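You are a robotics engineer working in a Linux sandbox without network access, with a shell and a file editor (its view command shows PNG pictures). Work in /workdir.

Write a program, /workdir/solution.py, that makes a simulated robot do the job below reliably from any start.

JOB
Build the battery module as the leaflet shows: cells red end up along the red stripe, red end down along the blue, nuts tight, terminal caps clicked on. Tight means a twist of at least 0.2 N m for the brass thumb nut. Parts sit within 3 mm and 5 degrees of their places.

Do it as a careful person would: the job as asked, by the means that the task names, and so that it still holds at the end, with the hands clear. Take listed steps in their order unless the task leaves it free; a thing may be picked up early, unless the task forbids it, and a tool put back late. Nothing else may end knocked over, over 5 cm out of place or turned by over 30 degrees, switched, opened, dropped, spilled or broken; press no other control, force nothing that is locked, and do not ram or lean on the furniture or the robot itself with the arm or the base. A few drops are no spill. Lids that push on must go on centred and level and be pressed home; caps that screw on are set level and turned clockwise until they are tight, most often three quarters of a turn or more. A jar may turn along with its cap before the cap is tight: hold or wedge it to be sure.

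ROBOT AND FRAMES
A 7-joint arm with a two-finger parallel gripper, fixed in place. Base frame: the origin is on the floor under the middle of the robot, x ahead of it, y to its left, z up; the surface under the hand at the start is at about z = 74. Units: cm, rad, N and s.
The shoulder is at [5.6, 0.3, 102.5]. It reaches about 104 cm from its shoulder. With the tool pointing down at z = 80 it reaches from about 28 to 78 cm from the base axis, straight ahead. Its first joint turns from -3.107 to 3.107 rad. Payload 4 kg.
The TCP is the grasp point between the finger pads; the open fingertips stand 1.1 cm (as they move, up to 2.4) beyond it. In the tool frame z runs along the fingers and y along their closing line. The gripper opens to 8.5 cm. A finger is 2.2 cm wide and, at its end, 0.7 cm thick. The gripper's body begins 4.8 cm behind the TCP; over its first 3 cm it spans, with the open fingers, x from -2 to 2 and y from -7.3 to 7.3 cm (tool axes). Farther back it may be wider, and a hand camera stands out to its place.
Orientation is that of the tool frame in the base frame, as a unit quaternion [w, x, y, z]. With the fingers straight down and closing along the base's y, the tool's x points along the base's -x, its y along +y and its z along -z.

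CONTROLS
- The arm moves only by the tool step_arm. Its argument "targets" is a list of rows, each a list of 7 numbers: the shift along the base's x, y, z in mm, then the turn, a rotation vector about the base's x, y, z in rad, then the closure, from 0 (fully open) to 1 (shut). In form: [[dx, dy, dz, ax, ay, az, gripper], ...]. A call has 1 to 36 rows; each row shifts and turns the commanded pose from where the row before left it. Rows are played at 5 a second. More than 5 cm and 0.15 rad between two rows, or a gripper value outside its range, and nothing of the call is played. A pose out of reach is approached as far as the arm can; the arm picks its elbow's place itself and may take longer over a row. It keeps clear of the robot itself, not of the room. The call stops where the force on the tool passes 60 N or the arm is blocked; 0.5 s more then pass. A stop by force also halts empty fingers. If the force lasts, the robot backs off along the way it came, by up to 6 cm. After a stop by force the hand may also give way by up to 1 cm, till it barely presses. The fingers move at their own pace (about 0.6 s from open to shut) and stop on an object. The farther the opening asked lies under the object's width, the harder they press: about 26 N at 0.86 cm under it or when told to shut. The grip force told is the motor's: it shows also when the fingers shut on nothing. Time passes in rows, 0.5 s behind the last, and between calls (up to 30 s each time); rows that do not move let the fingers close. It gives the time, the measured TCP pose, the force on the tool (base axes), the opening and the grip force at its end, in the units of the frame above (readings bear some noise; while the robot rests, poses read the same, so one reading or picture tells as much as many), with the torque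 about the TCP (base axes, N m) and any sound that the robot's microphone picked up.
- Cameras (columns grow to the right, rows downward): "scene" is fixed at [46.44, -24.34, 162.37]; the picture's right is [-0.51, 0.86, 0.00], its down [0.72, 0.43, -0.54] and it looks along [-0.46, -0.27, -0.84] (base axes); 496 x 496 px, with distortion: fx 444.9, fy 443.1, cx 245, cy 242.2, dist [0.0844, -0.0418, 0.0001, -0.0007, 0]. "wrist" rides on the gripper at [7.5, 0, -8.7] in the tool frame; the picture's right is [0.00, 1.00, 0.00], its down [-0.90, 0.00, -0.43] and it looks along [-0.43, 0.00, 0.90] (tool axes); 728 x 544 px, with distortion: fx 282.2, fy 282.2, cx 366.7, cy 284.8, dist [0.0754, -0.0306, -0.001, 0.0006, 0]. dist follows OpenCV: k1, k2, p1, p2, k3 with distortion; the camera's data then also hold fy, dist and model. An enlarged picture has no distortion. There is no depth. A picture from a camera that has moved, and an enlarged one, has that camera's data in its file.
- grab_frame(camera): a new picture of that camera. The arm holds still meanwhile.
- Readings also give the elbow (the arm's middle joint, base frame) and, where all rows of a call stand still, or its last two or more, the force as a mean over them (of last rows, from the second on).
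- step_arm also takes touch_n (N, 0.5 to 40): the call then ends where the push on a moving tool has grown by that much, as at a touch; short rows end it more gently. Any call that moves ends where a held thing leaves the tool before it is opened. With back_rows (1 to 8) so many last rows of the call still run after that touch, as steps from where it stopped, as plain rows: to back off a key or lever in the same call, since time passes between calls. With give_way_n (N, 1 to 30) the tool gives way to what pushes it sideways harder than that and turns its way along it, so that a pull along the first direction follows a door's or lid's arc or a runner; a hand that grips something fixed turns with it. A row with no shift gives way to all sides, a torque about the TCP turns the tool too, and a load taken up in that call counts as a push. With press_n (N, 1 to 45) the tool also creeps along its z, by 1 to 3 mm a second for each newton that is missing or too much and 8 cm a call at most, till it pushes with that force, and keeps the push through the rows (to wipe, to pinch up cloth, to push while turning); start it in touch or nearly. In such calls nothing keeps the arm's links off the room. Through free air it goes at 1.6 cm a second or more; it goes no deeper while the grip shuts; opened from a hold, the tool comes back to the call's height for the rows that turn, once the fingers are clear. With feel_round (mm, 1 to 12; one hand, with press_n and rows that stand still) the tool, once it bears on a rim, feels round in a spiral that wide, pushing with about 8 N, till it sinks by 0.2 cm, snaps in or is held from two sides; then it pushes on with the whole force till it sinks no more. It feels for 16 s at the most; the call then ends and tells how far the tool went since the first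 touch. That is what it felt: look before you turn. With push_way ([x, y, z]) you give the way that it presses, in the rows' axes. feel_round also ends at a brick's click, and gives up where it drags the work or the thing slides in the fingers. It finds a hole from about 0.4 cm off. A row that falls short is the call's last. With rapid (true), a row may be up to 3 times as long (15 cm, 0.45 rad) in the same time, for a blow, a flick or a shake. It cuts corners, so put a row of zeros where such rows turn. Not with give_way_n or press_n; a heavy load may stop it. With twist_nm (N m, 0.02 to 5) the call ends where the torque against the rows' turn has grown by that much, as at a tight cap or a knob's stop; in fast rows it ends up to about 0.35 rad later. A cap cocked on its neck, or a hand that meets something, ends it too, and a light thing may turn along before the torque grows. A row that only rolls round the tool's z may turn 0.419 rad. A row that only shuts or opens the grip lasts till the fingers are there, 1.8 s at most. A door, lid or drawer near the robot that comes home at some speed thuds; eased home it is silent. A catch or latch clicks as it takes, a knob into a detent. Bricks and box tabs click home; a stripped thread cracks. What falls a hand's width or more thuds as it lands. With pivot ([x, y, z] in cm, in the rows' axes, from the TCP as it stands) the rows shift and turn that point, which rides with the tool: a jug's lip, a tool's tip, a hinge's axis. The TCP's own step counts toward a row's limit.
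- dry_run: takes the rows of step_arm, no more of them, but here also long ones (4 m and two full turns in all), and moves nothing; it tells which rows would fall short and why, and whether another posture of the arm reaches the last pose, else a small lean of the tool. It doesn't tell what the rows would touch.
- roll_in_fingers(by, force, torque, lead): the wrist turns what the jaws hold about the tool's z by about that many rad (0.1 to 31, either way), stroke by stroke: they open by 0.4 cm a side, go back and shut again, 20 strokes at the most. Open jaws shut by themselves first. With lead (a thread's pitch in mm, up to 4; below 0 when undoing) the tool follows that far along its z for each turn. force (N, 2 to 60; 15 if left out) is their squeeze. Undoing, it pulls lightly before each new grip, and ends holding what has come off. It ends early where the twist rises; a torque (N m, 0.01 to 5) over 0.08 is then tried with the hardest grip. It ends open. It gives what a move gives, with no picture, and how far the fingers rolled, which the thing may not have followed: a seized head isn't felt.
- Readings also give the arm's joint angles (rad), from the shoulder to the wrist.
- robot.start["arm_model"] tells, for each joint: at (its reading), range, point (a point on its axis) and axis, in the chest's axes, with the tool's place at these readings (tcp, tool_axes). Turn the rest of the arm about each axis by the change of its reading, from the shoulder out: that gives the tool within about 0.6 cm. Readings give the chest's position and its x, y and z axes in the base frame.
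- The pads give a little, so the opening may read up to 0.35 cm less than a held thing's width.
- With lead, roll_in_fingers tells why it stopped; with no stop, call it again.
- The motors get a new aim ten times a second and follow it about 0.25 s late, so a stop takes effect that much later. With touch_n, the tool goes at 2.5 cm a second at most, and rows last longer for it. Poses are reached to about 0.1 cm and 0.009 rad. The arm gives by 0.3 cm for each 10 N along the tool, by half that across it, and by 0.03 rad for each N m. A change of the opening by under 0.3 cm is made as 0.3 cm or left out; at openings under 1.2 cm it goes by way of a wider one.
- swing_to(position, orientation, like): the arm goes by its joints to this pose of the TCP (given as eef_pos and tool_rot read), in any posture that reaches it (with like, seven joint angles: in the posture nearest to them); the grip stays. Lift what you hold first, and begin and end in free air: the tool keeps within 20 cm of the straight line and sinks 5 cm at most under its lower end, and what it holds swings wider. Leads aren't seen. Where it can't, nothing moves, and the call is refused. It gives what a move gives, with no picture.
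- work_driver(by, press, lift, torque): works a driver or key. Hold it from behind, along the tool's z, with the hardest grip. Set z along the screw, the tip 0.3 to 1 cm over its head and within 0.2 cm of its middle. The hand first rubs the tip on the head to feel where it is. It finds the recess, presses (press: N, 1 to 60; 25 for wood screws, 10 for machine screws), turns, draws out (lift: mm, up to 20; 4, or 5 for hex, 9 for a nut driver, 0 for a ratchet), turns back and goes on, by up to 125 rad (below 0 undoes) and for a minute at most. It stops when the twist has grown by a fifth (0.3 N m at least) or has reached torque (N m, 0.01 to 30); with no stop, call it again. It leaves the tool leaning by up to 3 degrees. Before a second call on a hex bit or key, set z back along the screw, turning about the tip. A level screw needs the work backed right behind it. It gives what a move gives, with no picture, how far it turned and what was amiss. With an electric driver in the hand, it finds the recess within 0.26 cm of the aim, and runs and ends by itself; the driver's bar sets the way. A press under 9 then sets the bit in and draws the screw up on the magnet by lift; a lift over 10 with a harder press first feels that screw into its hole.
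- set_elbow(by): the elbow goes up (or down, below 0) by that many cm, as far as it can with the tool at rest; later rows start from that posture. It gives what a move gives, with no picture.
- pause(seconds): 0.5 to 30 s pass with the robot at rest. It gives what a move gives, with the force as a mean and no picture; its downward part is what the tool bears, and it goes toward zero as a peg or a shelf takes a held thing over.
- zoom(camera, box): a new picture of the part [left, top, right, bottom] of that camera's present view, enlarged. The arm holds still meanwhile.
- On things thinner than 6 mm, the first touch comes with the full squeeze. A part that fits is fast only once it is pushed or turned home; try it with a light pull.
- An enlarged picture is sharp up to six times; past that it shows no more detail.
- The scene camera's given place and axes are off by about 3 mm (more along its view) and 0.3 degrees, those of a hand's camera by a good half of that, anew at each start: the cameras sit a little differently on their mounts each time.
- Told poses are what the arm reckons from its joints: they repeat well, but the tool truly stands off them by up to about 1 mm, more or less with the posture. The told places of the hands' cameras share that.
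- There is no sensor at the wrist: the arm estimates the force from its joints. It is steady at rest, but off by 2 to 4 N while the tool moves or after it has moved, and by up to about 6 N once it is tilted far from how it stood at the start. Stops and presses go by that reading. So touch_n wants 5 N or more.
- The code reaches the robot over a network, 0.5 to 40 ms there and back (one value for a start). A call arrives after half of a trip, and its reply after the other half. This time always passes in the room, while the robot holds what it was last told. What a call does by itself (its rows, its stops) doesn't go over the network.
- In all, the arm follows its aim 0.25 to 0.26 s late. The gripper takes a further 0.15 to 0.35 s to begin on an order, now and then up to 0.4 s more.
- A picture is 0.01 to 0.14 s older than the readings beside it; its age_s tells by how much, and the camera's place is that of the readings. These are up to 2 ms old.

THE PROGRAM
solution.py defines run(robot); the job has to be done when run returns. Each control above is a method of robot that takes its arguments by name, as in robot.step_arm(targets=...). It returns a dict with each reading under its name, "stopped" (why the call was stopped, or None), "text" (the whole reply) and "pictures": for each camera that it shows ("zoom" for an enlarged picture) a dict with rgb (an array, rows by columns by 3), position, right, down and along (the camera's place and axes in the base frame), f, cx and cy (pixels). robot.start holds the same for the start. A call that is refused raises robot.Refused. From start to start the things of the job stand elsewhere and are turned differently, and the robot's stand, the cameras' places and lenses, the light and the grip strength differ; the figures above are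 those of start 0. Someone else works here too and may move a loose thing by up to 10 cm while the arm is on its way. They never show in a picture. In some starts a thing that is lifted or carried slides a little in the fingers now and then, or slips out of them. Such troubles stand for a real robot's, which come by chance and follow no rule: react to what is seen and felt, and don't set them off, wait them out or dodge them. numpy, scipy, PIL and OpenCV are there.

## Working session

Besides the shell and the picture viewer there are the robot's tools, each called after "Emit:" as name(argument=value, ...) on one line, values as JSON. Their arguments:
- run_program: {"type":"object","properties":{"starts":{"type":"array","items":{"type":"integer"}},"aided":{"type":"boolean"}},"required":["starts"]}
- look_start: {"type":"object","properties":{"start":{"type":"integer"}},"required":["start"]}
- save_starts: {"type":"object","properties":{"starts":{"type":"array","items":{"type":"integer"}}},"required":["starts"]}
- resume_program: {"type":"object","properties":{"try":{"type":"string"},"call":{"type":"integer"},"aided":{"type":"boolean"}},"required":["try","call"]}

Start 0 reads:
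time_s: 0.0
eef_pos: [-19.08, -32.44, 103.55]
tool_rot: [0.0, 0.0, 1.0, 0.0]
ft_force: [0.0, 0.0, 0.0]
moment: [0.0, 0.0, 0.0]
grip_width: 8.52
finger_force: 0.1
joint angles: [-2.232, 0.258, 0.0, 1.592, 0.0, 1.292, -0.909]
elbow: [-1.0, -8.21, 143.19]
chest position: [0.0, 0.01, 102.47]
chest axes: [[1.0, 0.0, 0.0], [0.0, 1.0, 0.0], [0.0, 0.0, 1.0]]
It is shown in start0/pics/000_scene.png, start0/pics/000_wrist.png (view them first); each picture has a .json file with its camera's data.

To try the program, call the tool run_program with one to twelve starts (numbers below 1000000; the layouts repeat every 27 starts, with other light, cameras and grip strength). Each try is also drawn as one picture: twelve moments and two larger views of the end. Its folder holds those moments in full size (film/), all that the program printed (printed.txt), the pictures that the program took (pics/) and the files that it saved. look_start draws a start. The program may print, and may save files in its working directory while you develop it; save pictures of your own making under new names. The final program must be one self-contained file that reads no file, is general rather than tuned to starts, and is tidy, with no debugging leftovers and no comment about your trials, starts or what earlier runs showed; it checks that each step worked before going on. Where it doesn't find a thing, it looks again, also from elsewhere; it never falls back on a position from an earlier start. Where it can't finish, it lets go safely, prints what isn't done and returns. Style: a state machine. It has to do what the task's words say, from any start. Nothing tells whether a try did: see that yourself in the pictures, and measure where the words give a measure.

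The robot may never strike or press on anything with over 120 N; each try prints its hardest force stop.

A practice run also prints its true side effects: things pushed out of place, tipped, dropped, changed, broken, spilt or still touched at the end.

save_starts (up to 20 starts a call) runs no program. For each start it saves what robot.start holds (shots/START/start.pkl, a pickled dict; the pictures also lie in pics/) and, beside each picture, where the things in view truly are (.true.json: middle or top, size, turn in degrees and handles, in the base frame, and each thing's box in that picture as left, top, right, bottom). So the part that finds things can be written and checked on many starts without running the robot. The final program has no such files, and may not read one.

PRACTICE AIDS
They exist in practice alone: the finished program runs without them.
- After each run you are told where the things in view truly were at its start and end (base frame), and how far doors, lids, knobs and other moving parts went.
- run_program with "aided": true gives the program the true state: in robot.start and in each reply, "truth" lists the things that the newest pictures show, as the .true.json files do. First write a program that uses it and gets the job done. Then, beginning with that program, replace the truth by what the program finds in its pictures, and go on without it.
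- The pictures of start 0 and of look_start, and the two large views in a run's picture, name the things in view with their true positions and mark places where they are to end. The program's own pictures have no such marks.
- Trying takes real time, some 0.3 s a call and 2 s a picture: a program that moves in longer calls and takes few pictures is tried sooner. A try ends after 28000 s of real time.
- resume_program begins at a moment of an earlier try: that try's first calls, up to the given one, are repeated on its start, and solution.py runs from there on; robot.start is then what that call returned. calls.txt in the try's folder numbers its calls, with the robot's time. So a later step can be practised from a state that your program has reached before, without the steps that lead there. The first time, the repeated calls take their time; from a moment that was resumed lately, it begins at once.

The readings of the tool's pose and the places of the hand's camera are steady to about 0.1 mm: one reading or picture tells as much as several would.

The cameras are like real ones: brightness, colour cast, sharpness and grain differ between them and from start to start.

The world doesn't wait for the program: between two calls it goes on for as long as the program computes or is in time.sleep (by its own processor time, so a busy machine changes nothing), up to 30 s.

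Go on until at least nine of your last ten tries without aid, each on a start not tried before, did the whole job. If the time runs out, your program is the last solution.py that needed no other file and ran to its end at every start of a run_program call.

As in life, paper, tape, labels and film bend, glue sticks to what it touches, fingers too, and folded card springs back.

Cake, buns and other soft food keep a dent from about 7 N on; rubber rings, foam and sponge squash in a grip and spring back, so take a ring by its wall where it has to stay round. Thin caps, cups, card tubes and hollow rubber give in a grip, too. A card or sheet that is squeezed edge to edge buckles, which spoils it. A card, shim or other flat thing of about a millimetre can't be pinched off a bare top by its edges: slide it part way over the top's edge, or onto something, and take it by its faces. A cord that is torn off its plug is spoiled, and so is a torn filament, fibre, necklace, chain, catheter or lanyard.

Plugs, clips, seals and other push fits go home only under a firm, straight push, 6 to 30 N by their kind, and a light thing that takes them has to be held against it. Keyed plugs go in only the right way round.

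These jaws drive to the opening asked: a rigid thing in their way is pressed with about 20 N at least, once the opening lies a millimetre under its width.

```bash
cd /workdir; ls -laR . | head -50; cat start0/pics/*.json; nproc; free -g; python3 -V; pip list 2>/dev/null
```

```text
.:
total 16
drwxr-xr-x  4 agent agent 4096 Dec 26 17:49 .
drwxr-xr-x 22 root  root  4096 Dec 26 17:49 ..
drwxr-xr-x  2 agent agent 4096 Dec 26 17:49 pics
drwxr-xr-x  3 agent agent 4096 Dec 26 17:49 start0

./pics:
total 8
drwxr-xr-x 2 agent agent 4096 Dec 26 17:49 .
drwxr-xr-x 4 agent agent 4096 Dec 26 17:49 ..

./start0:
total 12
drwxr-xr-x 3 agent agent 4096 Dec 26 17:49 .
drwxr-xr-x 4 agent agent 4096 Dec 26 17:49 ..
drwxr-xr-x 2 agent agent 4096 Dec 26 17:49 pics

./start0/pics:
total 864
drwxr-xr-x 2 agent agent   4096 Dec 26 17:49 .
drwxr-xr-x 3 agent agent   4096 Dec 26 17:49 ..
-rw-r--r-- 1 agent agent    275 Jan  1  1970 000_scene.json
-rw-r--r-- 1 agent agent 406141 Jan  1  1970 000_scene.png
-rw-r--r-- 1 agent agent    275 Jan  1  1970 000_wrist.json
-rw-r--r-- 1 agent agent 458111 Jan  1  1970 000_wrist.png
{"position": [46.44, -24.34, 162.37], "right": [-0.5119, 0.8591, 0.0], "down": [0.7249, 0.432, -0.5366], "along": [-0.4609, -0.2747, -0.8439], "f": 444.9, "cx": 245.0, "cy": 242.2, "fy": 443.1, "dist": [0.0844, -0.0418, 0.0001, -0.0007, 0], "model": "radial", "age_s": 0.082}{"position": [-26.58, -32.42, 112.34], "right": [0.0002, 1.0, -0.0001], "down": [0.9026, -0.0002, 0.4306], "along": [0.4306, -0.0003, -0.9026], "f": 282.2, "cx": 366.7, "cy": 284.8, "fy": 282.2, "dist": [0.0754, -0.0306, -0.001, 0.0006, 0], "model": "radial", "age_s": 0.023}2
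               total        used        free      shared  buff/cache   available
Mem:               3           0           3           0           0           3
Swap:              0           0           0
Python 3.13.15
```

View /workdir/start0/pics/000_scene.png

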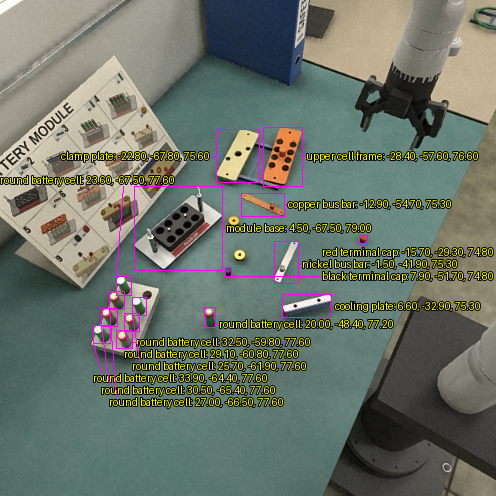

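View /workdir/start0/pics/000_wrist.png

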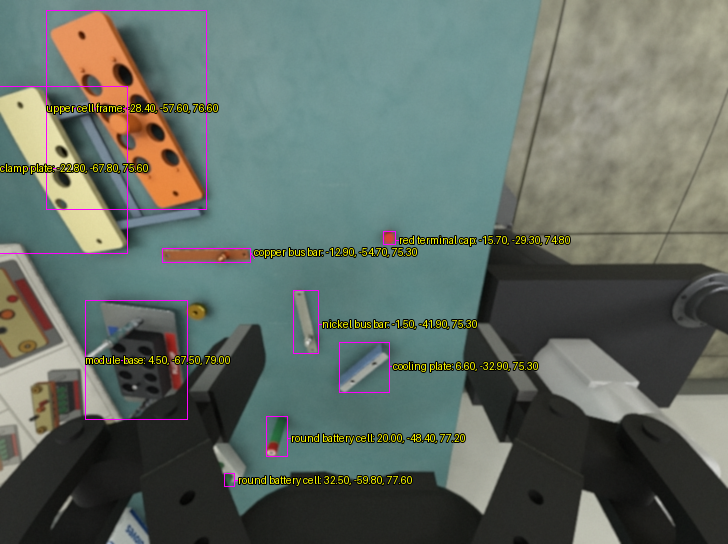

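Emit:
save_starts(starts=[0,1,2,3,4,5,6,7,8,9,10,11,12,13])

```text
shots/0: start.pkl, pics/000_scene.true.json, pics/000_wrist.true.json
shots/1: start.pkl, pics/000_scene.true.json, pics/000_wrist.true.json
shots/2: start.pkl, pics/000_scene.true.json, pics/000_wrist.true.json
shots/3: start.pkl, pics/000_scene.true.json, pics/000_wrist.true.json
shots/4: start.pkl, pics/000_scene.true.json, pics/000_wrist.true.json
shots/5: start.pkl, pics/000_scene.true.json, pics/000_wrist.true.json
shots/6: start.pkl, pics/000_scene.true.json, pics/000_wrist.true.json
shots/7: start.pkl, pics/000_scene.true.json, pics/000_wrist.true.json
shots/8: start.pkl, pics/000_scene.true.json, pics/000_wrist.true.json
shots/9: start.pkl, pics/000_scene.true.json, pics/000_wrist.true.json
shots/10: start.pkl, pics/000_scene.true.json, pics/000_wrist.true.json
shots/11: start.pkl, pics/000_scene.true.json, pics/000_wrist.true.json
shots/12: start.pkl, pics/000_scene.true.json, pics/000_wrist.true.json
shots/13: start.pkl, pics/000_scene.true.json, pics/000_wrist.true.json
```

```bash
cd /workdir; cat > solution.py <<'EOF'
import numpy as np
def run(robot):
    s = robot.start
    for k,v in s.items():
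        if k not in ('pictures',): print(k, v)
    print(dir(robot))
    for box in ([0,50,180,230],[0,120,170,290],[50,60,150,160],[0,120,100,220],[80,120,180,220],[0,190,100,290],[130,180,230,280],[210,115,310,215],[80,265,170,355],[215,185,335,305],[260,220,380,340]):
        r = robot.zoom(camera='scene', box=box)
        p = r['pictures']['zoom']
        print({k:(v if k!='rgb' else v.shape) for k,v in p.items()})
    print(r['text'])
EOF
```

```text
(no output)
```

Emit:
run_program(starts=[0], aided=true)

```text
start 0: the program ran to its end; ended at 0 s after 11 calls; force stops 0; side effects: none; picture: runs/002_start0/film.png
truly, at the start (base frame, cm): module base middle [4.5, -67.5, 79.0], turned 171.0 degrees; cooling plate middle [6.6, -32.9, 75.3], turned 136.0 degrees; upper cell frame middle [-28.4, -57.6, 76.6], turned 14.0 degrees; clamp plate middle [-22.8, -67.8, 75.6], turned -170.0 degrees; round battery cell middle [32.5, -59.8, 77.6], turned -163.0 degrees; round battery cell middle [29.1, -60.8, 77.6], turned -163.0 degrees; round battery cell middle [25.7, -61.9, 77.6], turned -163.0 degrees; round battery cell middle [20.0, -48.4, 77.2], turned -67.0 degrees; round battery cell middle [33.9, -64.4, 77.6], turned -163.0 degrees; round battery cell middle [30.5, -65.4, 77.6], turned -163.0 degrees; round battery cell middle [27.0, -66.5, 77.6], turned -163.0 degrees; round battery cell middle [23.6, -67.5, 77.6], turned -163.0 degrees; nickel bus bar middle [-1.5, -41.9, 75.3], turned 6.0 degrees; copper bus bar middle [-12.9, -54.7, 75.3], turned -89.0 degrees; red terminal cap middle [-15.7, -29.3, 74.8], turned 151.0 degrees; black terminal cap middle [7.9, -51.7, 74.8], turned 145.0 degrees
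truly, at the end (base frame, cm): module base middle [4.5, -67.5, 79.0], turned 171.0 degrees; cooling plate middle [6.6, -32.9, 75.3], turned 136.0 degrees; upper cell frame middle [-28.4, -57.6, 76.6], turned 14.0 degrees; clamp plate middle [-22.8, -67.8, 75.6], turned -170.0 degrees; round battery cell middle [32.5, -59.8, 77.6], turned -163.0 degrees; round battery cell middle [29.1, -60.8, 77.6], turned -163.0 degrees; round battery cell middle [25.7, -61.9, 77.6], turned -163.0 degrees; round battery cell middle [20.0, -48.4, 77.2], turned -67.0 degrees; round battery cell middle [33.9, -64.4, 77.6], turned -163.0 degrees; round battery cell middle [30.5, -65.4, 77.6], turned -163.0 degrees; round battery cell middle [27.0, -66.5, 77.6], turned -163.0 degrees; round battery cell middle [23.6, -67.5, 77.6], turned -163.0 degrees; nickel bus bar middle [-1.5, -41.9, 75.3], turned 6.0 degrees; copper bus bar middle [-12.9, -54.7, 75.3], turned -89.0 degrees; red terminal cap middle [-15.7, -29.3, 74.8], turned 151.0 degrees; black terminal cap middle [7.9, -51.7, 74.8], turned 145.0 degrees
432 , -0.5366]), 'along': array([-0.4609, -0.2747, -0.8439]), 'f': 1301.8, 'cx': 707.3, 'cy': 355.9, 'age_s': 0.055, 'rgb': (496, 496, 3)}
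{'position': array([ 46.44, -24.34, 162.37]), 'right': array([-0.5119,  0.8591,  0.    ]), 'down': array([ 0.7249,  0.432 , -0.5366]), 'along': array([-0.4609, -0.2747, -0.8439]), 'f': 2229.2, 'cx': 962.2, 'cy': 902.5, 'age_s': 0.055, 'rgb': (496, 496, 3)}
{'position': array([ 46.44, -24.34, 162.37]), 'right': array([-0.5119,  0.8591,  0.    ]), 'down': array([ 0.7249,  0.432 , -0.5366]), 'along': array([-0.4609, -0.2747, -0.8439]), 'f': 2223.8, 'cx': 1204.3, 'cy': 604.8, 'age_s': 0.075, 'rgb': (496, 496, 3)}
{'position': array([ 46.44, -24.34, 162.37]), 'right': array([-0.5119,  0.8591,  0.    ]), 'down': array([ 0.7249,  0.432 , -0.5366]), 'along': array([-0.4609, -0.2747, -0.8439]), 'f': 2213.0, 'cx': 814.1, 'cy': 605.5, 'age_s': 0.095, 'rgb': (496, 496, 3)}
{'position': array([ 46.44, -24.34, 162.37]), 'right': array([-0.5119,  0.8591,  0.    ]), 'down': array([ 0.7249,  0.432 , -0.5366]), 'along': array([-0.4609, -0.2747, -0.8439]), 'f': 2218.4, 'cx': 1203.4, 'cy': 258.9, 'age_s': 0.038, 'rgb': (496, 496, 3)}
{'position': array([ 46.44, -24.34, 162.37]), 'right': array([-0.5119,  0.8591,  0.    ]), 'down': array([ 0.7249,  0.432 , -0.5366]), 'along': array([-0.4609, -0.2747, -0.8439]), 'f': 2200.6, 'cx': 567.7, 'cy': 308.1, 'age_s': 0.058, 'rgb': (496, 496, 3)}
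{'position': array([ 46.44, -24.34, 162.37]), 'right': array([-0.5119,  0.8591,  0.    ]), 'down': array([ 0.7249,  0.432 , -0.5366]), 'along': array([-0.4609, -0.2747, -0.8439]), 'f': 2209.4, 'cx': 173.7, 'cy': 630.7, 'age_s': 0.068, 'rgb': (496, 496, 3)}
{'position': array([ 46.44, -24.34, 162.37]), 'right': array([-0.5119,  0.8591,  0.    ]), 'down': array([ 0.7249,  0.432 , -0.5366]), 'along': array([-0.4609, -0.2747, -0.8439]), 'f': 2456.7, 'cx': 903.7, 'cy': -124.9, 'age_s': 0.088, 'rgb': (496, 496, 3)}
{'position': array([ 46.44, -24.34, 162.37]), 'right': array([-0.5119,  0.8591,  0.    ]), 'down': array([ 0.7249,  0.432 , -0.5366]), 'along': array([-0.4609, -0.2747, -0.8439]), 'f': 1834.3, 'cx': 124.7, 'cy': 236.3, 'age_s': 0.098, 'rgb': (496, 496, 3)}
{'position': array([ 46.44, -24.34, 162.37]), 'right': array([-0.5119,  0.8591,  0.    ]), 'down': array([ 0.7249,  0.432 , -0.5366]), 'along': array([-0.4609, -0.2747, -0.8439]), 'f': 1838.0, 'cx': -59.9, 'cy': 91.9, 'age_s': 0.052, 'rgb': (496, 496, 3)}
4.13 times; it has an f, cx and cy of its own
```

```bash
cd /workdir; ls -R runs/002_start0; head -c 9000 runs/002_start0/printed.txt; cat shots/0/pics/000_scene.true.json
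```

```text
runs/002_start0:
calls.txt
film
film.png
pics
printed.txt
solution.py

runs/002_start0/film:
00_0s.png
01_0s.png
02_0s.png
03_0s.png
04_0s.png
05_0s.png
06_0s.png
07_0s.png
08_0s.png
09_0s.png
10_0s.png
11_0s.png

runs/002_start0/pics:
000_scene.json
000_scene.png
000_wrist.json
000_wrist.png
001_zoom.json
001_zoom.png
002_zoom.json
002_zoom.png
003_zoom.json
003_zoom.png
004_zoom.json
004_zoom.png
005_zoom.json
005_zoom.png
006_zoom.json
006_zoom.png
007_zoom.json
007_zoom.png
008_zoom.json
008_zoom.png
009_zoom.json
009_zoom.png
010_zoom.json
010_zoom.png
011_zoom.json
011_zoom.png
stopped None
text time_s: 0.0
eef_pos: [-19.08, -32.44, 103.55]
tool_rot: [0.0, 0.0, 1.0, 0.0]
ft_force: [0.0, 0.0, 0.0]
moment: [0.0, 0.0, 0.0]
grip_width: 8.52
finger_force: 0.1
joint angles: [-2.232, 0.258, 0.0, 1.592, 0.0, 1.292, -0.909]
elbow: [-1.0, -8.21, 143.19]
chest position: [0.0, 0.01, 102.47]
chest axes: [[1.0, 0.0, 0.0], [0.0, 1.0, 0.0], [0.0, 0.0, 1.0]]
time_s 0.0
eef_pos [-19.08, -32.44, 103.55]
tool_rot [0.0, 0.0, 1.0, 0.0]
ft_force [0.0, 0.0, 0.0]
moment [0.0, 0.0, 0.0]
grip_width 8.52
finger_force 0.1
joint angles [-2.232, 0.258, 0.0, 1.592, 0.0, 1.292, -0.909]
elbow [-1.0, -8.21, 143.19]
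chest position [0.0, 0.01, 102.47]
chest axes [[1.0, 0.0, 0.0], [0.0, 1.0, 0.0], [0.0, 0.0, 1.0]]
truth [{'name': 'module base', 'centre': [4.5, -67.5, 79.0], 'size': [19.6, 10.0, 10.0], 'yaw': 171.0, 'tilt': 0, 'foot_top_z': [74.0, 84.0]}, {'name': 'cooling plate', 'centre': [6.6, -32.9, 75.3], 'size': [10.4, 1.6, 2.6], 'yaw': 136.0, 'tilt': 0, 'foot_top_z': [74.0, 76.6]}, {'name': 'upper cell frame', 'centre': [-28.4, -57.6, 76.6], 'size': [17.6, 6.0, 3.2], 'yaw': 14.0, 'tilt': 6, 'foot_top_z': [74.0, 79.2]}, {'name': 'clamp plate', 'centre': [-22.8, -67.8, 75.6], 'size': [17.6, 5.4, 0.8], 'yaw': -170.0, 'tilt': 0, 'foot_top_z': [75.2, 76.0]}, {'name': 'round battery cell', 'centre': [32.5, -59.8, 77.6], 'size': [1.8, 1.8, 6.5], 'yaw': -163.0, 'tilt': 0, 'foot_top_z': [74.4, 80.9]}, {'name': 'round battery cell', 'centre': [29.1, -60.8, 77.6], 'size': [1.8, 1.8, 6.5], 'yaw': -163.0, 'tilt': 0, 'foot_top_z': [74.4, 80.9]}, {'name': 'round battery cell', 'centre': [25.7, -61.9, 77.6], 'size': [1.8, 1.8, 6.5], 'yaw': -163.0, 'tilt': 180, 'foot_top_z': [74.4, 80.9]}, {'name': 'round battery cell', 'centre': [20.0, -48.4, 77.2], 'size': [1.8, 1.8, 6.5], 'yaw': -67.0, 'tilt': 0, 'foot_top_z': [74.0, 80.5]}, {'name': 'round battery cell', 'centre': [33.9, -64.4, 77.6], 'size': [1.8, 1.8, 6.5], 'yaw': -163.0, 'tilt': 180, 'foot_top_z': [74.4, 80.9]}, {'name': 'round battery cell', 'centre': [30.5, -65.4, 77.6], 'size': [1.8, 1.8, 6.5], 'yaw': -163.0, 'tilt': 0, 'foot_top_z': [74.4, 80.9]}, {'name': 'round battery cell', 'centre': [27.0, -66.5, 77.6], 'size': [1.8, 1.8, 6.5], 'yaw': -163.0, 'tilt': 0, 'foot_top_z': [74.4, 80.9]}, {'name': 'round battery cell', 'centre': [23.6, -67.5, 77.6], 'size': [1.8, 1.8, 6.5], 'yaw': -163.0, 'tilt': 180, 'foot_top_z': [74.4, 80.9]}, {'name':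 'nickel bus bar', 'centre': [-1.5, -41.9, 75.3], 'size': [11.6, 1.6, 2.6], 'yaw': 6.0, 'tilt': 0, 'foot_top_z': [74.0, 76.6]}, {'name': 'copper bus bar', 'centre': [-12.9, -54.7, 75.3], 'size': [11.6, 1.6, 2.6], 'yaw': -89.0, 'tilt': 0, 'foot_top_z': [74.0, 76.6]}, {'name': 'red terminal cap', 'centre': [-15.7, -29.3, 74.8], 'size': [1.5, 1.5, 1.5], 'yaw': 151.0, 'tilt': 0, 'foot_top_z': [74.0, 75.5]}, {'name': 'black terminal cap', 'centre': [7.9, -51.7, 74.8], 'size': [1.5, 1.5, 1.5], 'yaw': 145.0, 'tilt': 0, 'foot_top_z': [74.0, 75.5]}]
arm_model {'at': [-2.23158, 0.25883, 0.00052, 1.59139, -0.00052, 1.29102, -0.91001], 'range': [[-3.05433, 3.05433], [-2.19911, 2.19911], [-3.05433, 3.05433], [0.03491, 2.53073], [-3.05433, 3.05433], [-2.04204, 2.04204], [-3.05433, 3.05433]], 'point': [[6.0, 0.0, -12.84], [5.58, 0.33, 0.0], [1.77, -3.53, 20.34], [-1.03, -8.17, 40.67], [-12.84, -24.38, 34.93], [-19.08, -32.42, 32.01], [-19.06, -32.44, 15.26]], 'axis': [[0.0, 0.0, 1.0], [0.7895, -0.6137, 0.0], [0.1571, 0.2021, -0.9667], [0.7892, -0.6142, -0.0001], [0.5904, 0.7586, 0.2757], [0.7891, -0.6143, 0.0003], [0.0, 0.0005, 1.0]], 'slides': [False, False, False, False, False, False, False], 'tcp': [-19.06, -32.45, 1.06], 'tool_axes': [[-1.0, 0.0006, 0.0], [0.0006, 1.0, -0.0005], [0.0, -0.0005, -1.0]]}
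['Refused', '__class__', '__delattr__', '__dict__', '__dir__', '__doc__', '__eq__', '__firstlineno__', '__format__', '__ge__', '__getattr__', '__getattribute__', '__getstate__', '__gt__', '__hash__', '__init__', '__init_subclass__', '__le__', '__lt__', '__module__', '__ne__', '__new__', '__reduce__', '__reduce_ex__', '__repr__', '__setattr__', '__sizeof__', '__static_attributes__', '__str__', '__subclasshook__', '__weakref__', '_answer', '_n', 'start']
{'position': array([ 46.44, -24.34, 162.37]), 'right': array([-0.5119,  0.8591,  0.    ]), 'down': array([ 0.7249,  0.432 , -0.5366]), 'along': array([-0.4609, -0.2747, -0.8439]), 'f': 1239.4, 'cx': 670.8, 'cy': 529.3, 'age_s': 0.102, 'rgb': (496, 496, 3)}
{'position': array([ 46.44, -24.34, 162.37]), 'right': array([-0.5119,  0.8591,  0.    ]), 'down': array([ 0.7249,  0.432 , -0.5366]), 'along': array([-0.4609, -0.2747, -0.8439]), 'f': 1301.8, 'cx': 707.3, 'cy': 355.9, 'age_s': 0.055, 'rgb': (496, 496, 3)}
{'position': array([ 46.44, -24.34, 162.37]), 'right': array([-0.5119,  0.8591,  0.    ]), 'down': array([ 0.7249,  0.432 , -0.5366]), 'along': array([-0.4609, -0.2747, -0.8439]), 'f': 2229.2, 'cx': 962.2, 'cy': 902.5, 'age_s': 0.055, 'rgb': (496, 496, 3)}
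{'position': array([ 46.44, -24.34, 162.37]), 'right': array([-0.5119,  0.8591,  0.    ]), 'down': array([ 0.7249,  0.432 , -0.5366]), 'along': array([-0.4609, -0.2747, -0.8439]), 'f': 2223.8, 'cx': 1204.3, 'cy': 604.8, 'age_s': 0.075, 'rgb': (496, 496, 3)}
{'position': array([ 46.44, -24.34, 162.37]), 'right': array([-0.5119,  0.8591,  0.    ]), 'down': array([ 0.7249,  0.432 , -0.5366]), 'along': array([-0.4609, -0.2747, -0.8439]), 'f': 2213.0, 'cx': 814.1, 'cy': 605.5, 'age_s': 0.095, 'rgb': (496, 496, 3)}
{'position': array([ 46.44, -24.34, 162.37]), 'right': array([-0.5119,  0.8591,  0.    ]), 'down': array([ 0.7249,  0.432 , -0.5366]), 'along': array([-0.4609, -0.2747, -0.8439]), 'f': 2218.4, 'cx': 1203.4, 'cy': 258.9, 'age_s': 0.038, 'rgb': (496, 496, 3)}
{'position': array([ 46.44, -24.34, 162.37]), 'right': array([-0.5119,  0.8591,  0.    ]), 'down': array([ 0.7249,  0.432 , -0.5366]), 'along': array([-0.4609, -0.2747, -0.8439]), 'f': 2200.6, 'cx': 567.7, 'cy': 308.1, 'age_s': 0.058, 'rgb': (496, 496, 3)}
{'position': array([ 46.44, -24.34, 162.37]), 'right': array([-0.5119,  0.8591,  0.    ]), 'down': array([ 0.7249,  0.432 , -0.5366]), 'along': array([-0.4609, -0.2747, -0.8439]), 'f': 2209.4, 'cx': 173.7, 'cy': 630.7, 'age_s': 0.068, 'rgb': (496, 496, 3)}
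{'position': array([ 46.44, -24.34, 162.37]), 'right': array([-0.5119,  0.8591,  0.    ]), 'down': array([ 0.7249,  0.432 , -0.5366]), 'along': array([-0.4609, -0.2747, -0.8439]), 'f': 2456.7, 'cx': 903.7, 'cy': -124.9, 'age_s': 0.088, 'rgb': (496, 496, 3)}
{'position': array([ 46.44, -24.34, 162.37]), 'right': array([-0.5119,  0.8591,  0.    ]), 'down': array([ 0.7249,  0.432 , -0.5366]), 'along': array([-0.4609, -0.2747, -0.8439]), 'f': 1834.3, 'cx': 124.7, 'cy': 236.3, 'age_s': 0.098, 'rgb': (496, 496, 3)}
{'position': array([ 46.44, -24.34, 162.37]), 'right': array([-0.5119,  0.8591,  0.    ]), 'down': array([ 0.7249,  0.432 , -0.5366]), 'along': array([-0.4609, -0.2747, -0.8439]), 'f': 1838.0, 'cx': -59.9, 'cy': 91.9, 'age_s': 0.052, 'rgb': (496, 496, 3)}
4.13 times; it has an f, cx and cy of its own
{"time_s": 0.0, "things": [{"name": "module base", "centre": [4.5, -67.5, 79.0], "size": [19.6, 10.0, 10.0], "yaw": 171.0, "tilt": 0, "foot_top_z": [74.0, 84.0], "box": [134, 186, 222, 270]}, {"name": "cooling plate", "centre": [6.6, -32.9, 75.3], "size": [10.4, 1.6, 2.6], "yaw": 136.0, "tilt": 0, "foot_top_z": [74.0, 76.6], "box": [282, 294, 331, 317]}, {"name": "upper cell frame", "centre": [-28.4, -57.6, 76.6], "size": [17.6, 6.0, 3.2], "yaw": 14.0, "tilt": 6, "foot_top_z": [74.0, 79.2], "box": [263, 127, 302, 186]}, {"name": "clamp plate", "centre": [-22.8, -67.8, 75.6], "size": [17.6, 5.4, 0.8], "yaw": -170.0, "tilt": 0, "foot_top_z": [75.2, 76.0], "box": [216, 129, 259, 182]}, {"name": "round battery cell", "centre": [32.5, -59.8, 77.6], "size": [1.8, 1.8, 6.5], "yaw": -163.0, "tilt": 0, "foot_top_z": [74.4, 80.9], "box": [116, 330, 132, 348]}, {"name": "round battery cell", "centre": [29.1, -60.8, 77.6], "size": [1.8, 1.8, 6.5], "yaw": -163.0, "tilt": 0, "foot_top_z":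 [74.4, 80.9], "box": [124, 313, 139, 331]}, {"name": "round battery cell", "centre": [25.7, -61.9, 77.6], "size": [1.8, 1.8, 6.5], "yaw": -163.0, "tilt": 180, "foot_top_z": [74.4, 80.9], "box": [132, 297, 146, 315]}, {"name": "round battery cell", "centre": [20.0, -48.4, 77.2], "size": [1.8, 1.8, 6.5], "yaw": -67.0, "tilt": 0, "foot_top_z": [74.0, 80.5], "box": [204, 307, 215, 327]}, {"name": "round battery cell", "centre": [33.9, -64.4, 77.6], "size": [1.8, 1.8, 6.5], "yaw": -163.0, "tilt": 180, "foot_top_z": [74.4, 80.9], "box": [93, 325, 110, 343]}, {"name": "round battery cell", "centre": [30.5, -65.4, 77.6], "size": [1.8, 1.8, 6.5], "yaw": -163.0, "tilt": 0, "foot_top_z": [74.4, 80.9], "box": [101, 308, 117, 326]}, {"name": "round battery cell", "centre": [27.0, -66.5, 77.6], "size": [1.8, 1.8, 6.5], "yaw": -163.0, "tilt": 0, "foot_top_z": [74.4, 80.9], "box": [109, 291, 124, 309]}, {"name": "round battery cell", "centre": [23.6, -67.5, 77.6], "size": [1.8, 1.8, 6.5], "yaw": -163.0, "tilt": 180, "foot_top_z": [74.4, 80.9], "box": [116, 276, 131, 295]}, {"name": "nickel bus bar", "centre": [-1.5, -41.9, 75.3], "size": [11.6, 1.6, 2.6], "yaw": 6.0, "tilt": 0, "foot_top_z": [74.0, 76.6], "box": [274, 241, 298, 283]}, {"name": "copper bus bar", "centre": [-12.9, -54.7, 75.3], "size": [11.6, 1.6, 2.6], "yaw": -89.0, "tilt": 0, "foot_top_z": [74.0, 76.6], "box": [241, 193, 284, 216]}, {"name": "red terminal cap", "centre": [-15.7, -29.3, 74.8], "size": [1.5, 1.5, 1.5], "yaw": 151.0, "tilt": 0, "foot_top_z": [74.0, 75.5], "box": [359, 235, 367, 243]}, {"name": "black terminal cap", "centre": [7.9, -51.7, 74.8], "size": [1.5, 1.5, 1.5], "yaw": 145.0, "tilt": 0, "foot_top_z": [74.0, 75.5], "box": [225, 267, 231, 276]}]}
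```

```bash
cd /workdir; mkdir -p tools out; cat > tools/mont.py <<'EOF'
import sys
from PIL import Image
# usage: mont.py out cols scale files...
out, cols, scale = sys.argv[1], int(sys.argv[2]), float(sys.argv[3])
ims=[Image.open(f).convert('RGB') for f in sys.argv[4:]]
ims=[i.resize((int(i.width*scale),int(i.height*scale)),Image.LANCZOS) for i in ims]
w=max(i.width for i in ims);h=max(i.height for i in ims)
rows=(len(ims)+cols-1)//cols
M=Image.new('RGB',(w*cols,h*rows))
for k,i in enumerate(ims): M.paste(i,((k%cols)*w,(k//cols)*h))
M.save(out)
EOF
P=runs/002_start0/pics; python3 tools/mont.py out/a.png 3 1 $P/00[1-6]_zoom.png; python3 tools/mont.py out/b.png 3 1 $P/00[7-9]_zoom.png $P/01*_zoom.png
```

```text
(no output)
```

View /workdir/out/a.png

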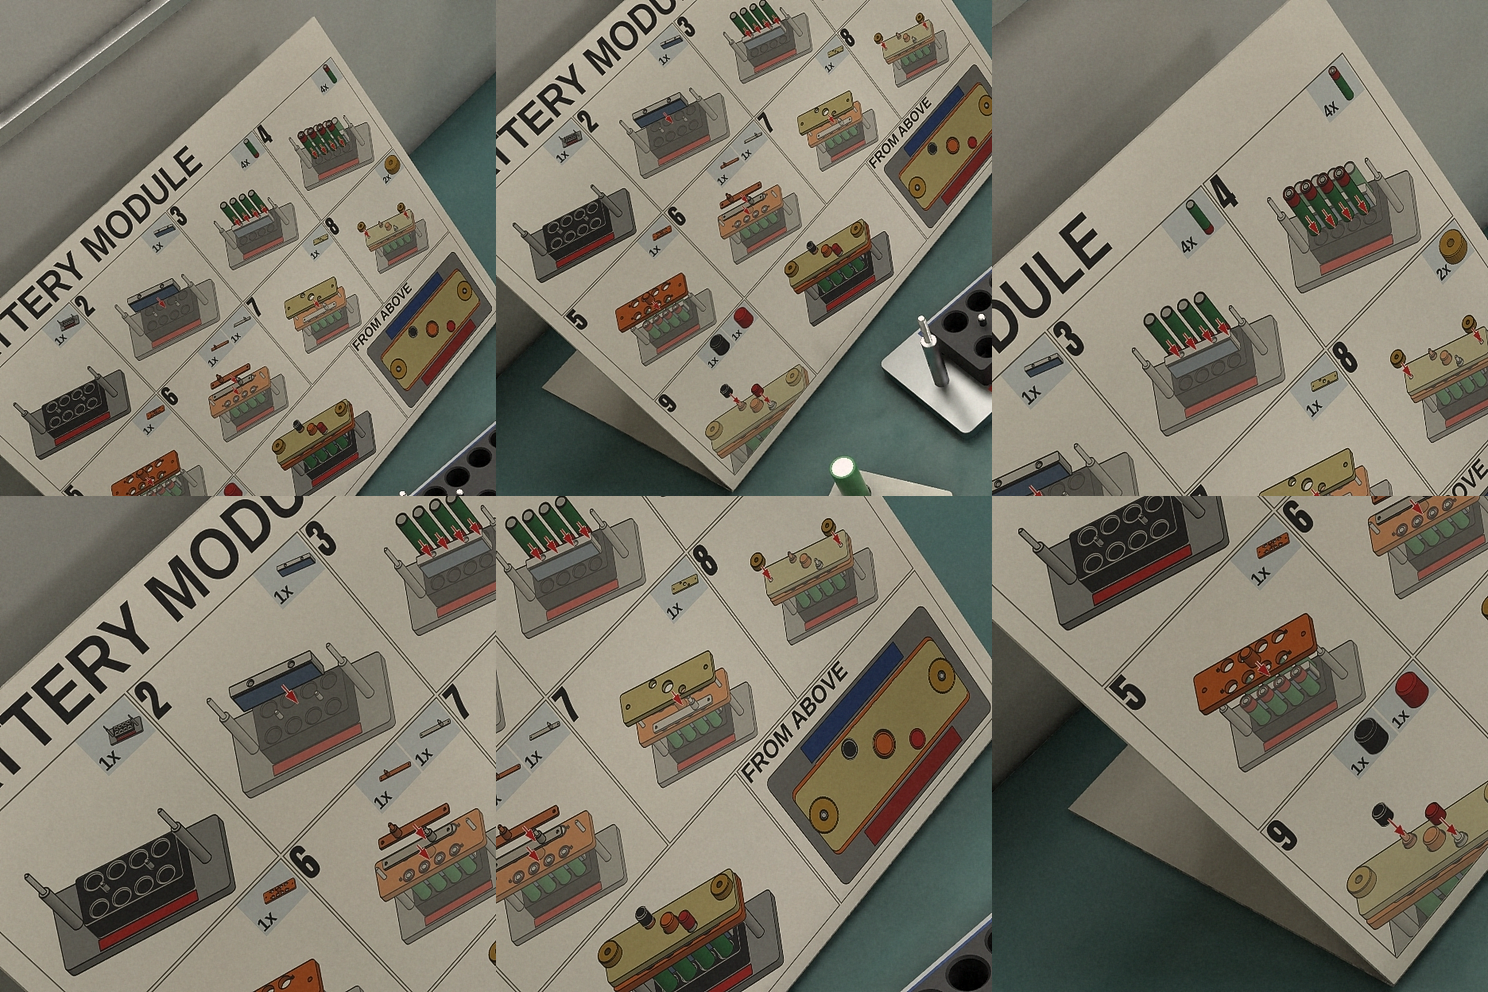

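View /workdir/out/b.png

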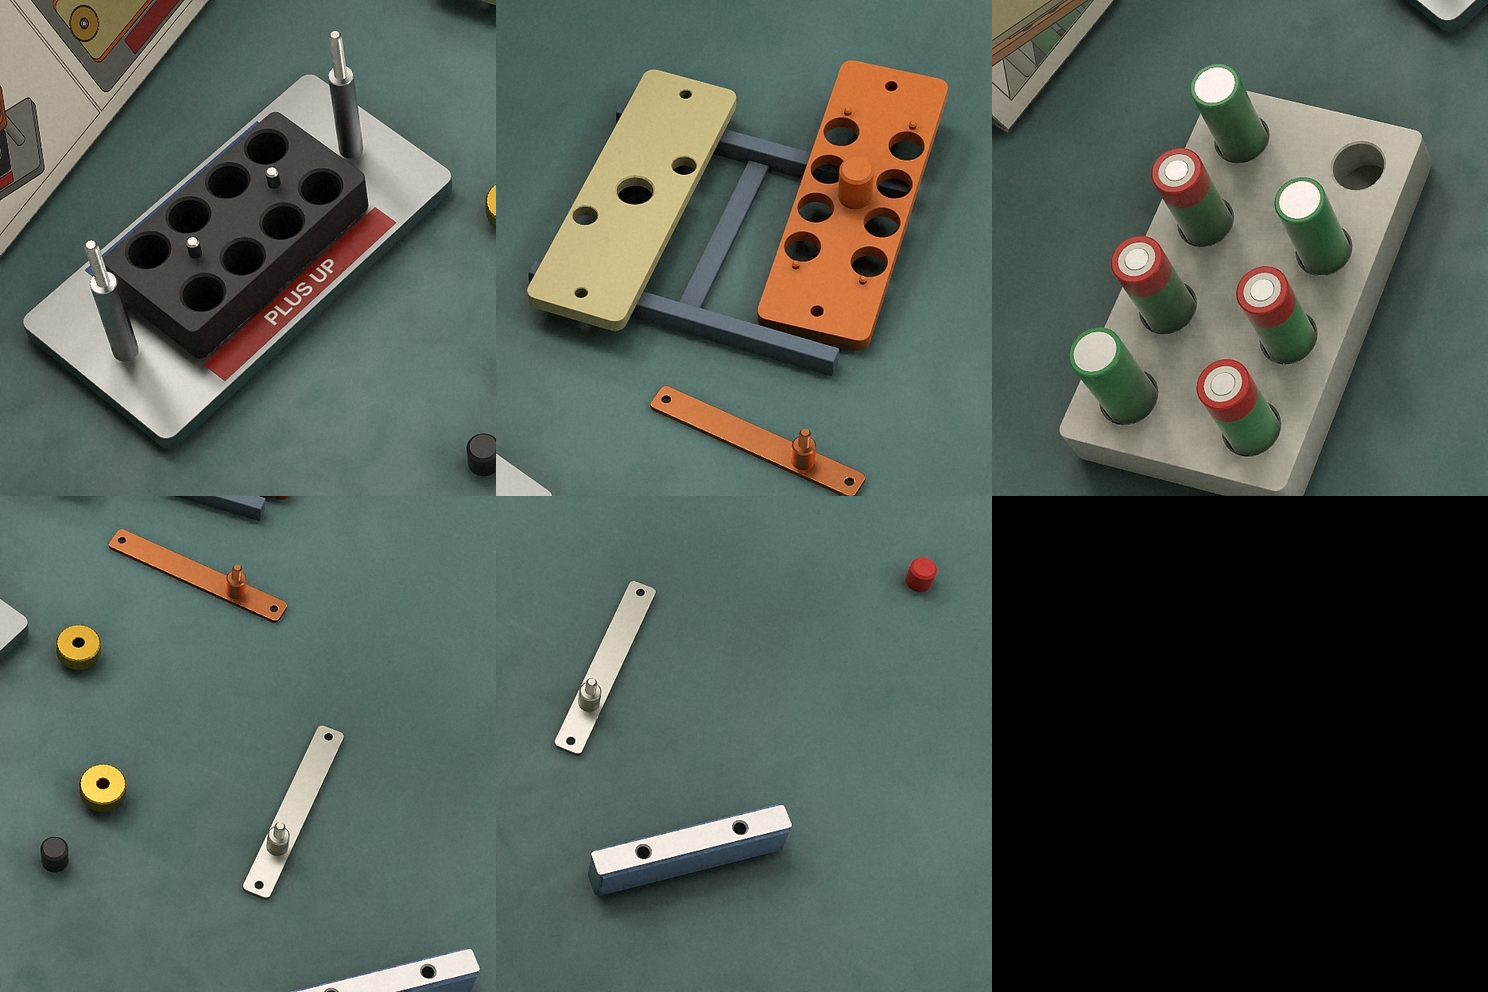

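Emit:
save_starts(starts=[27,28,29,30,31,32,33,34,35,36,37,38,39,40])

```text
shots/27: start.pkl, pics/000_scene.true.json, pics/000_wrist.true.json
shots/28: start.pkl, pics/000_scene.true.json, pics/000_wrist.true.json
shots/29: start.pkl, pics/000_scene.true.json, pics/000_wrist.true.json
shots/30: start.pkl, pics/000_scene.true.json, pics/000_wrist.true.json
shots/31: start.pkl, pics/000_scene.true.json, pics/000_wrist.true.json
shots/32: start.pkl, pics/000_scene.true.json, pics/000_wrist.true.json
shots/33: start.pkl, pics/000_scene.true.json, pics/000_wrist.true.json
shots/34: start.pkl, pics/000_scene.true.json, pics/000_wrist.true.json
shots/35: start.pkl, pics/000_scene.true.json, pics/000_wrist.true.json
shots/36: start.pkl, pics/000_scene.true.json, pics/000_wrist.true.json
shots/37: start.pkl, pics/000_scene.true.json, pics/000_wrist.true.json
shots/38: start.pkl, pics/000_scene.true.json, pics/000_wrist.true.json
shots/39: start.pkl, pics/000_scene.true.json, pics/000_wrist.true.json
shots/40: start.pkl, pics/000_scene.true.json, pics/000_wrist.true.json
```

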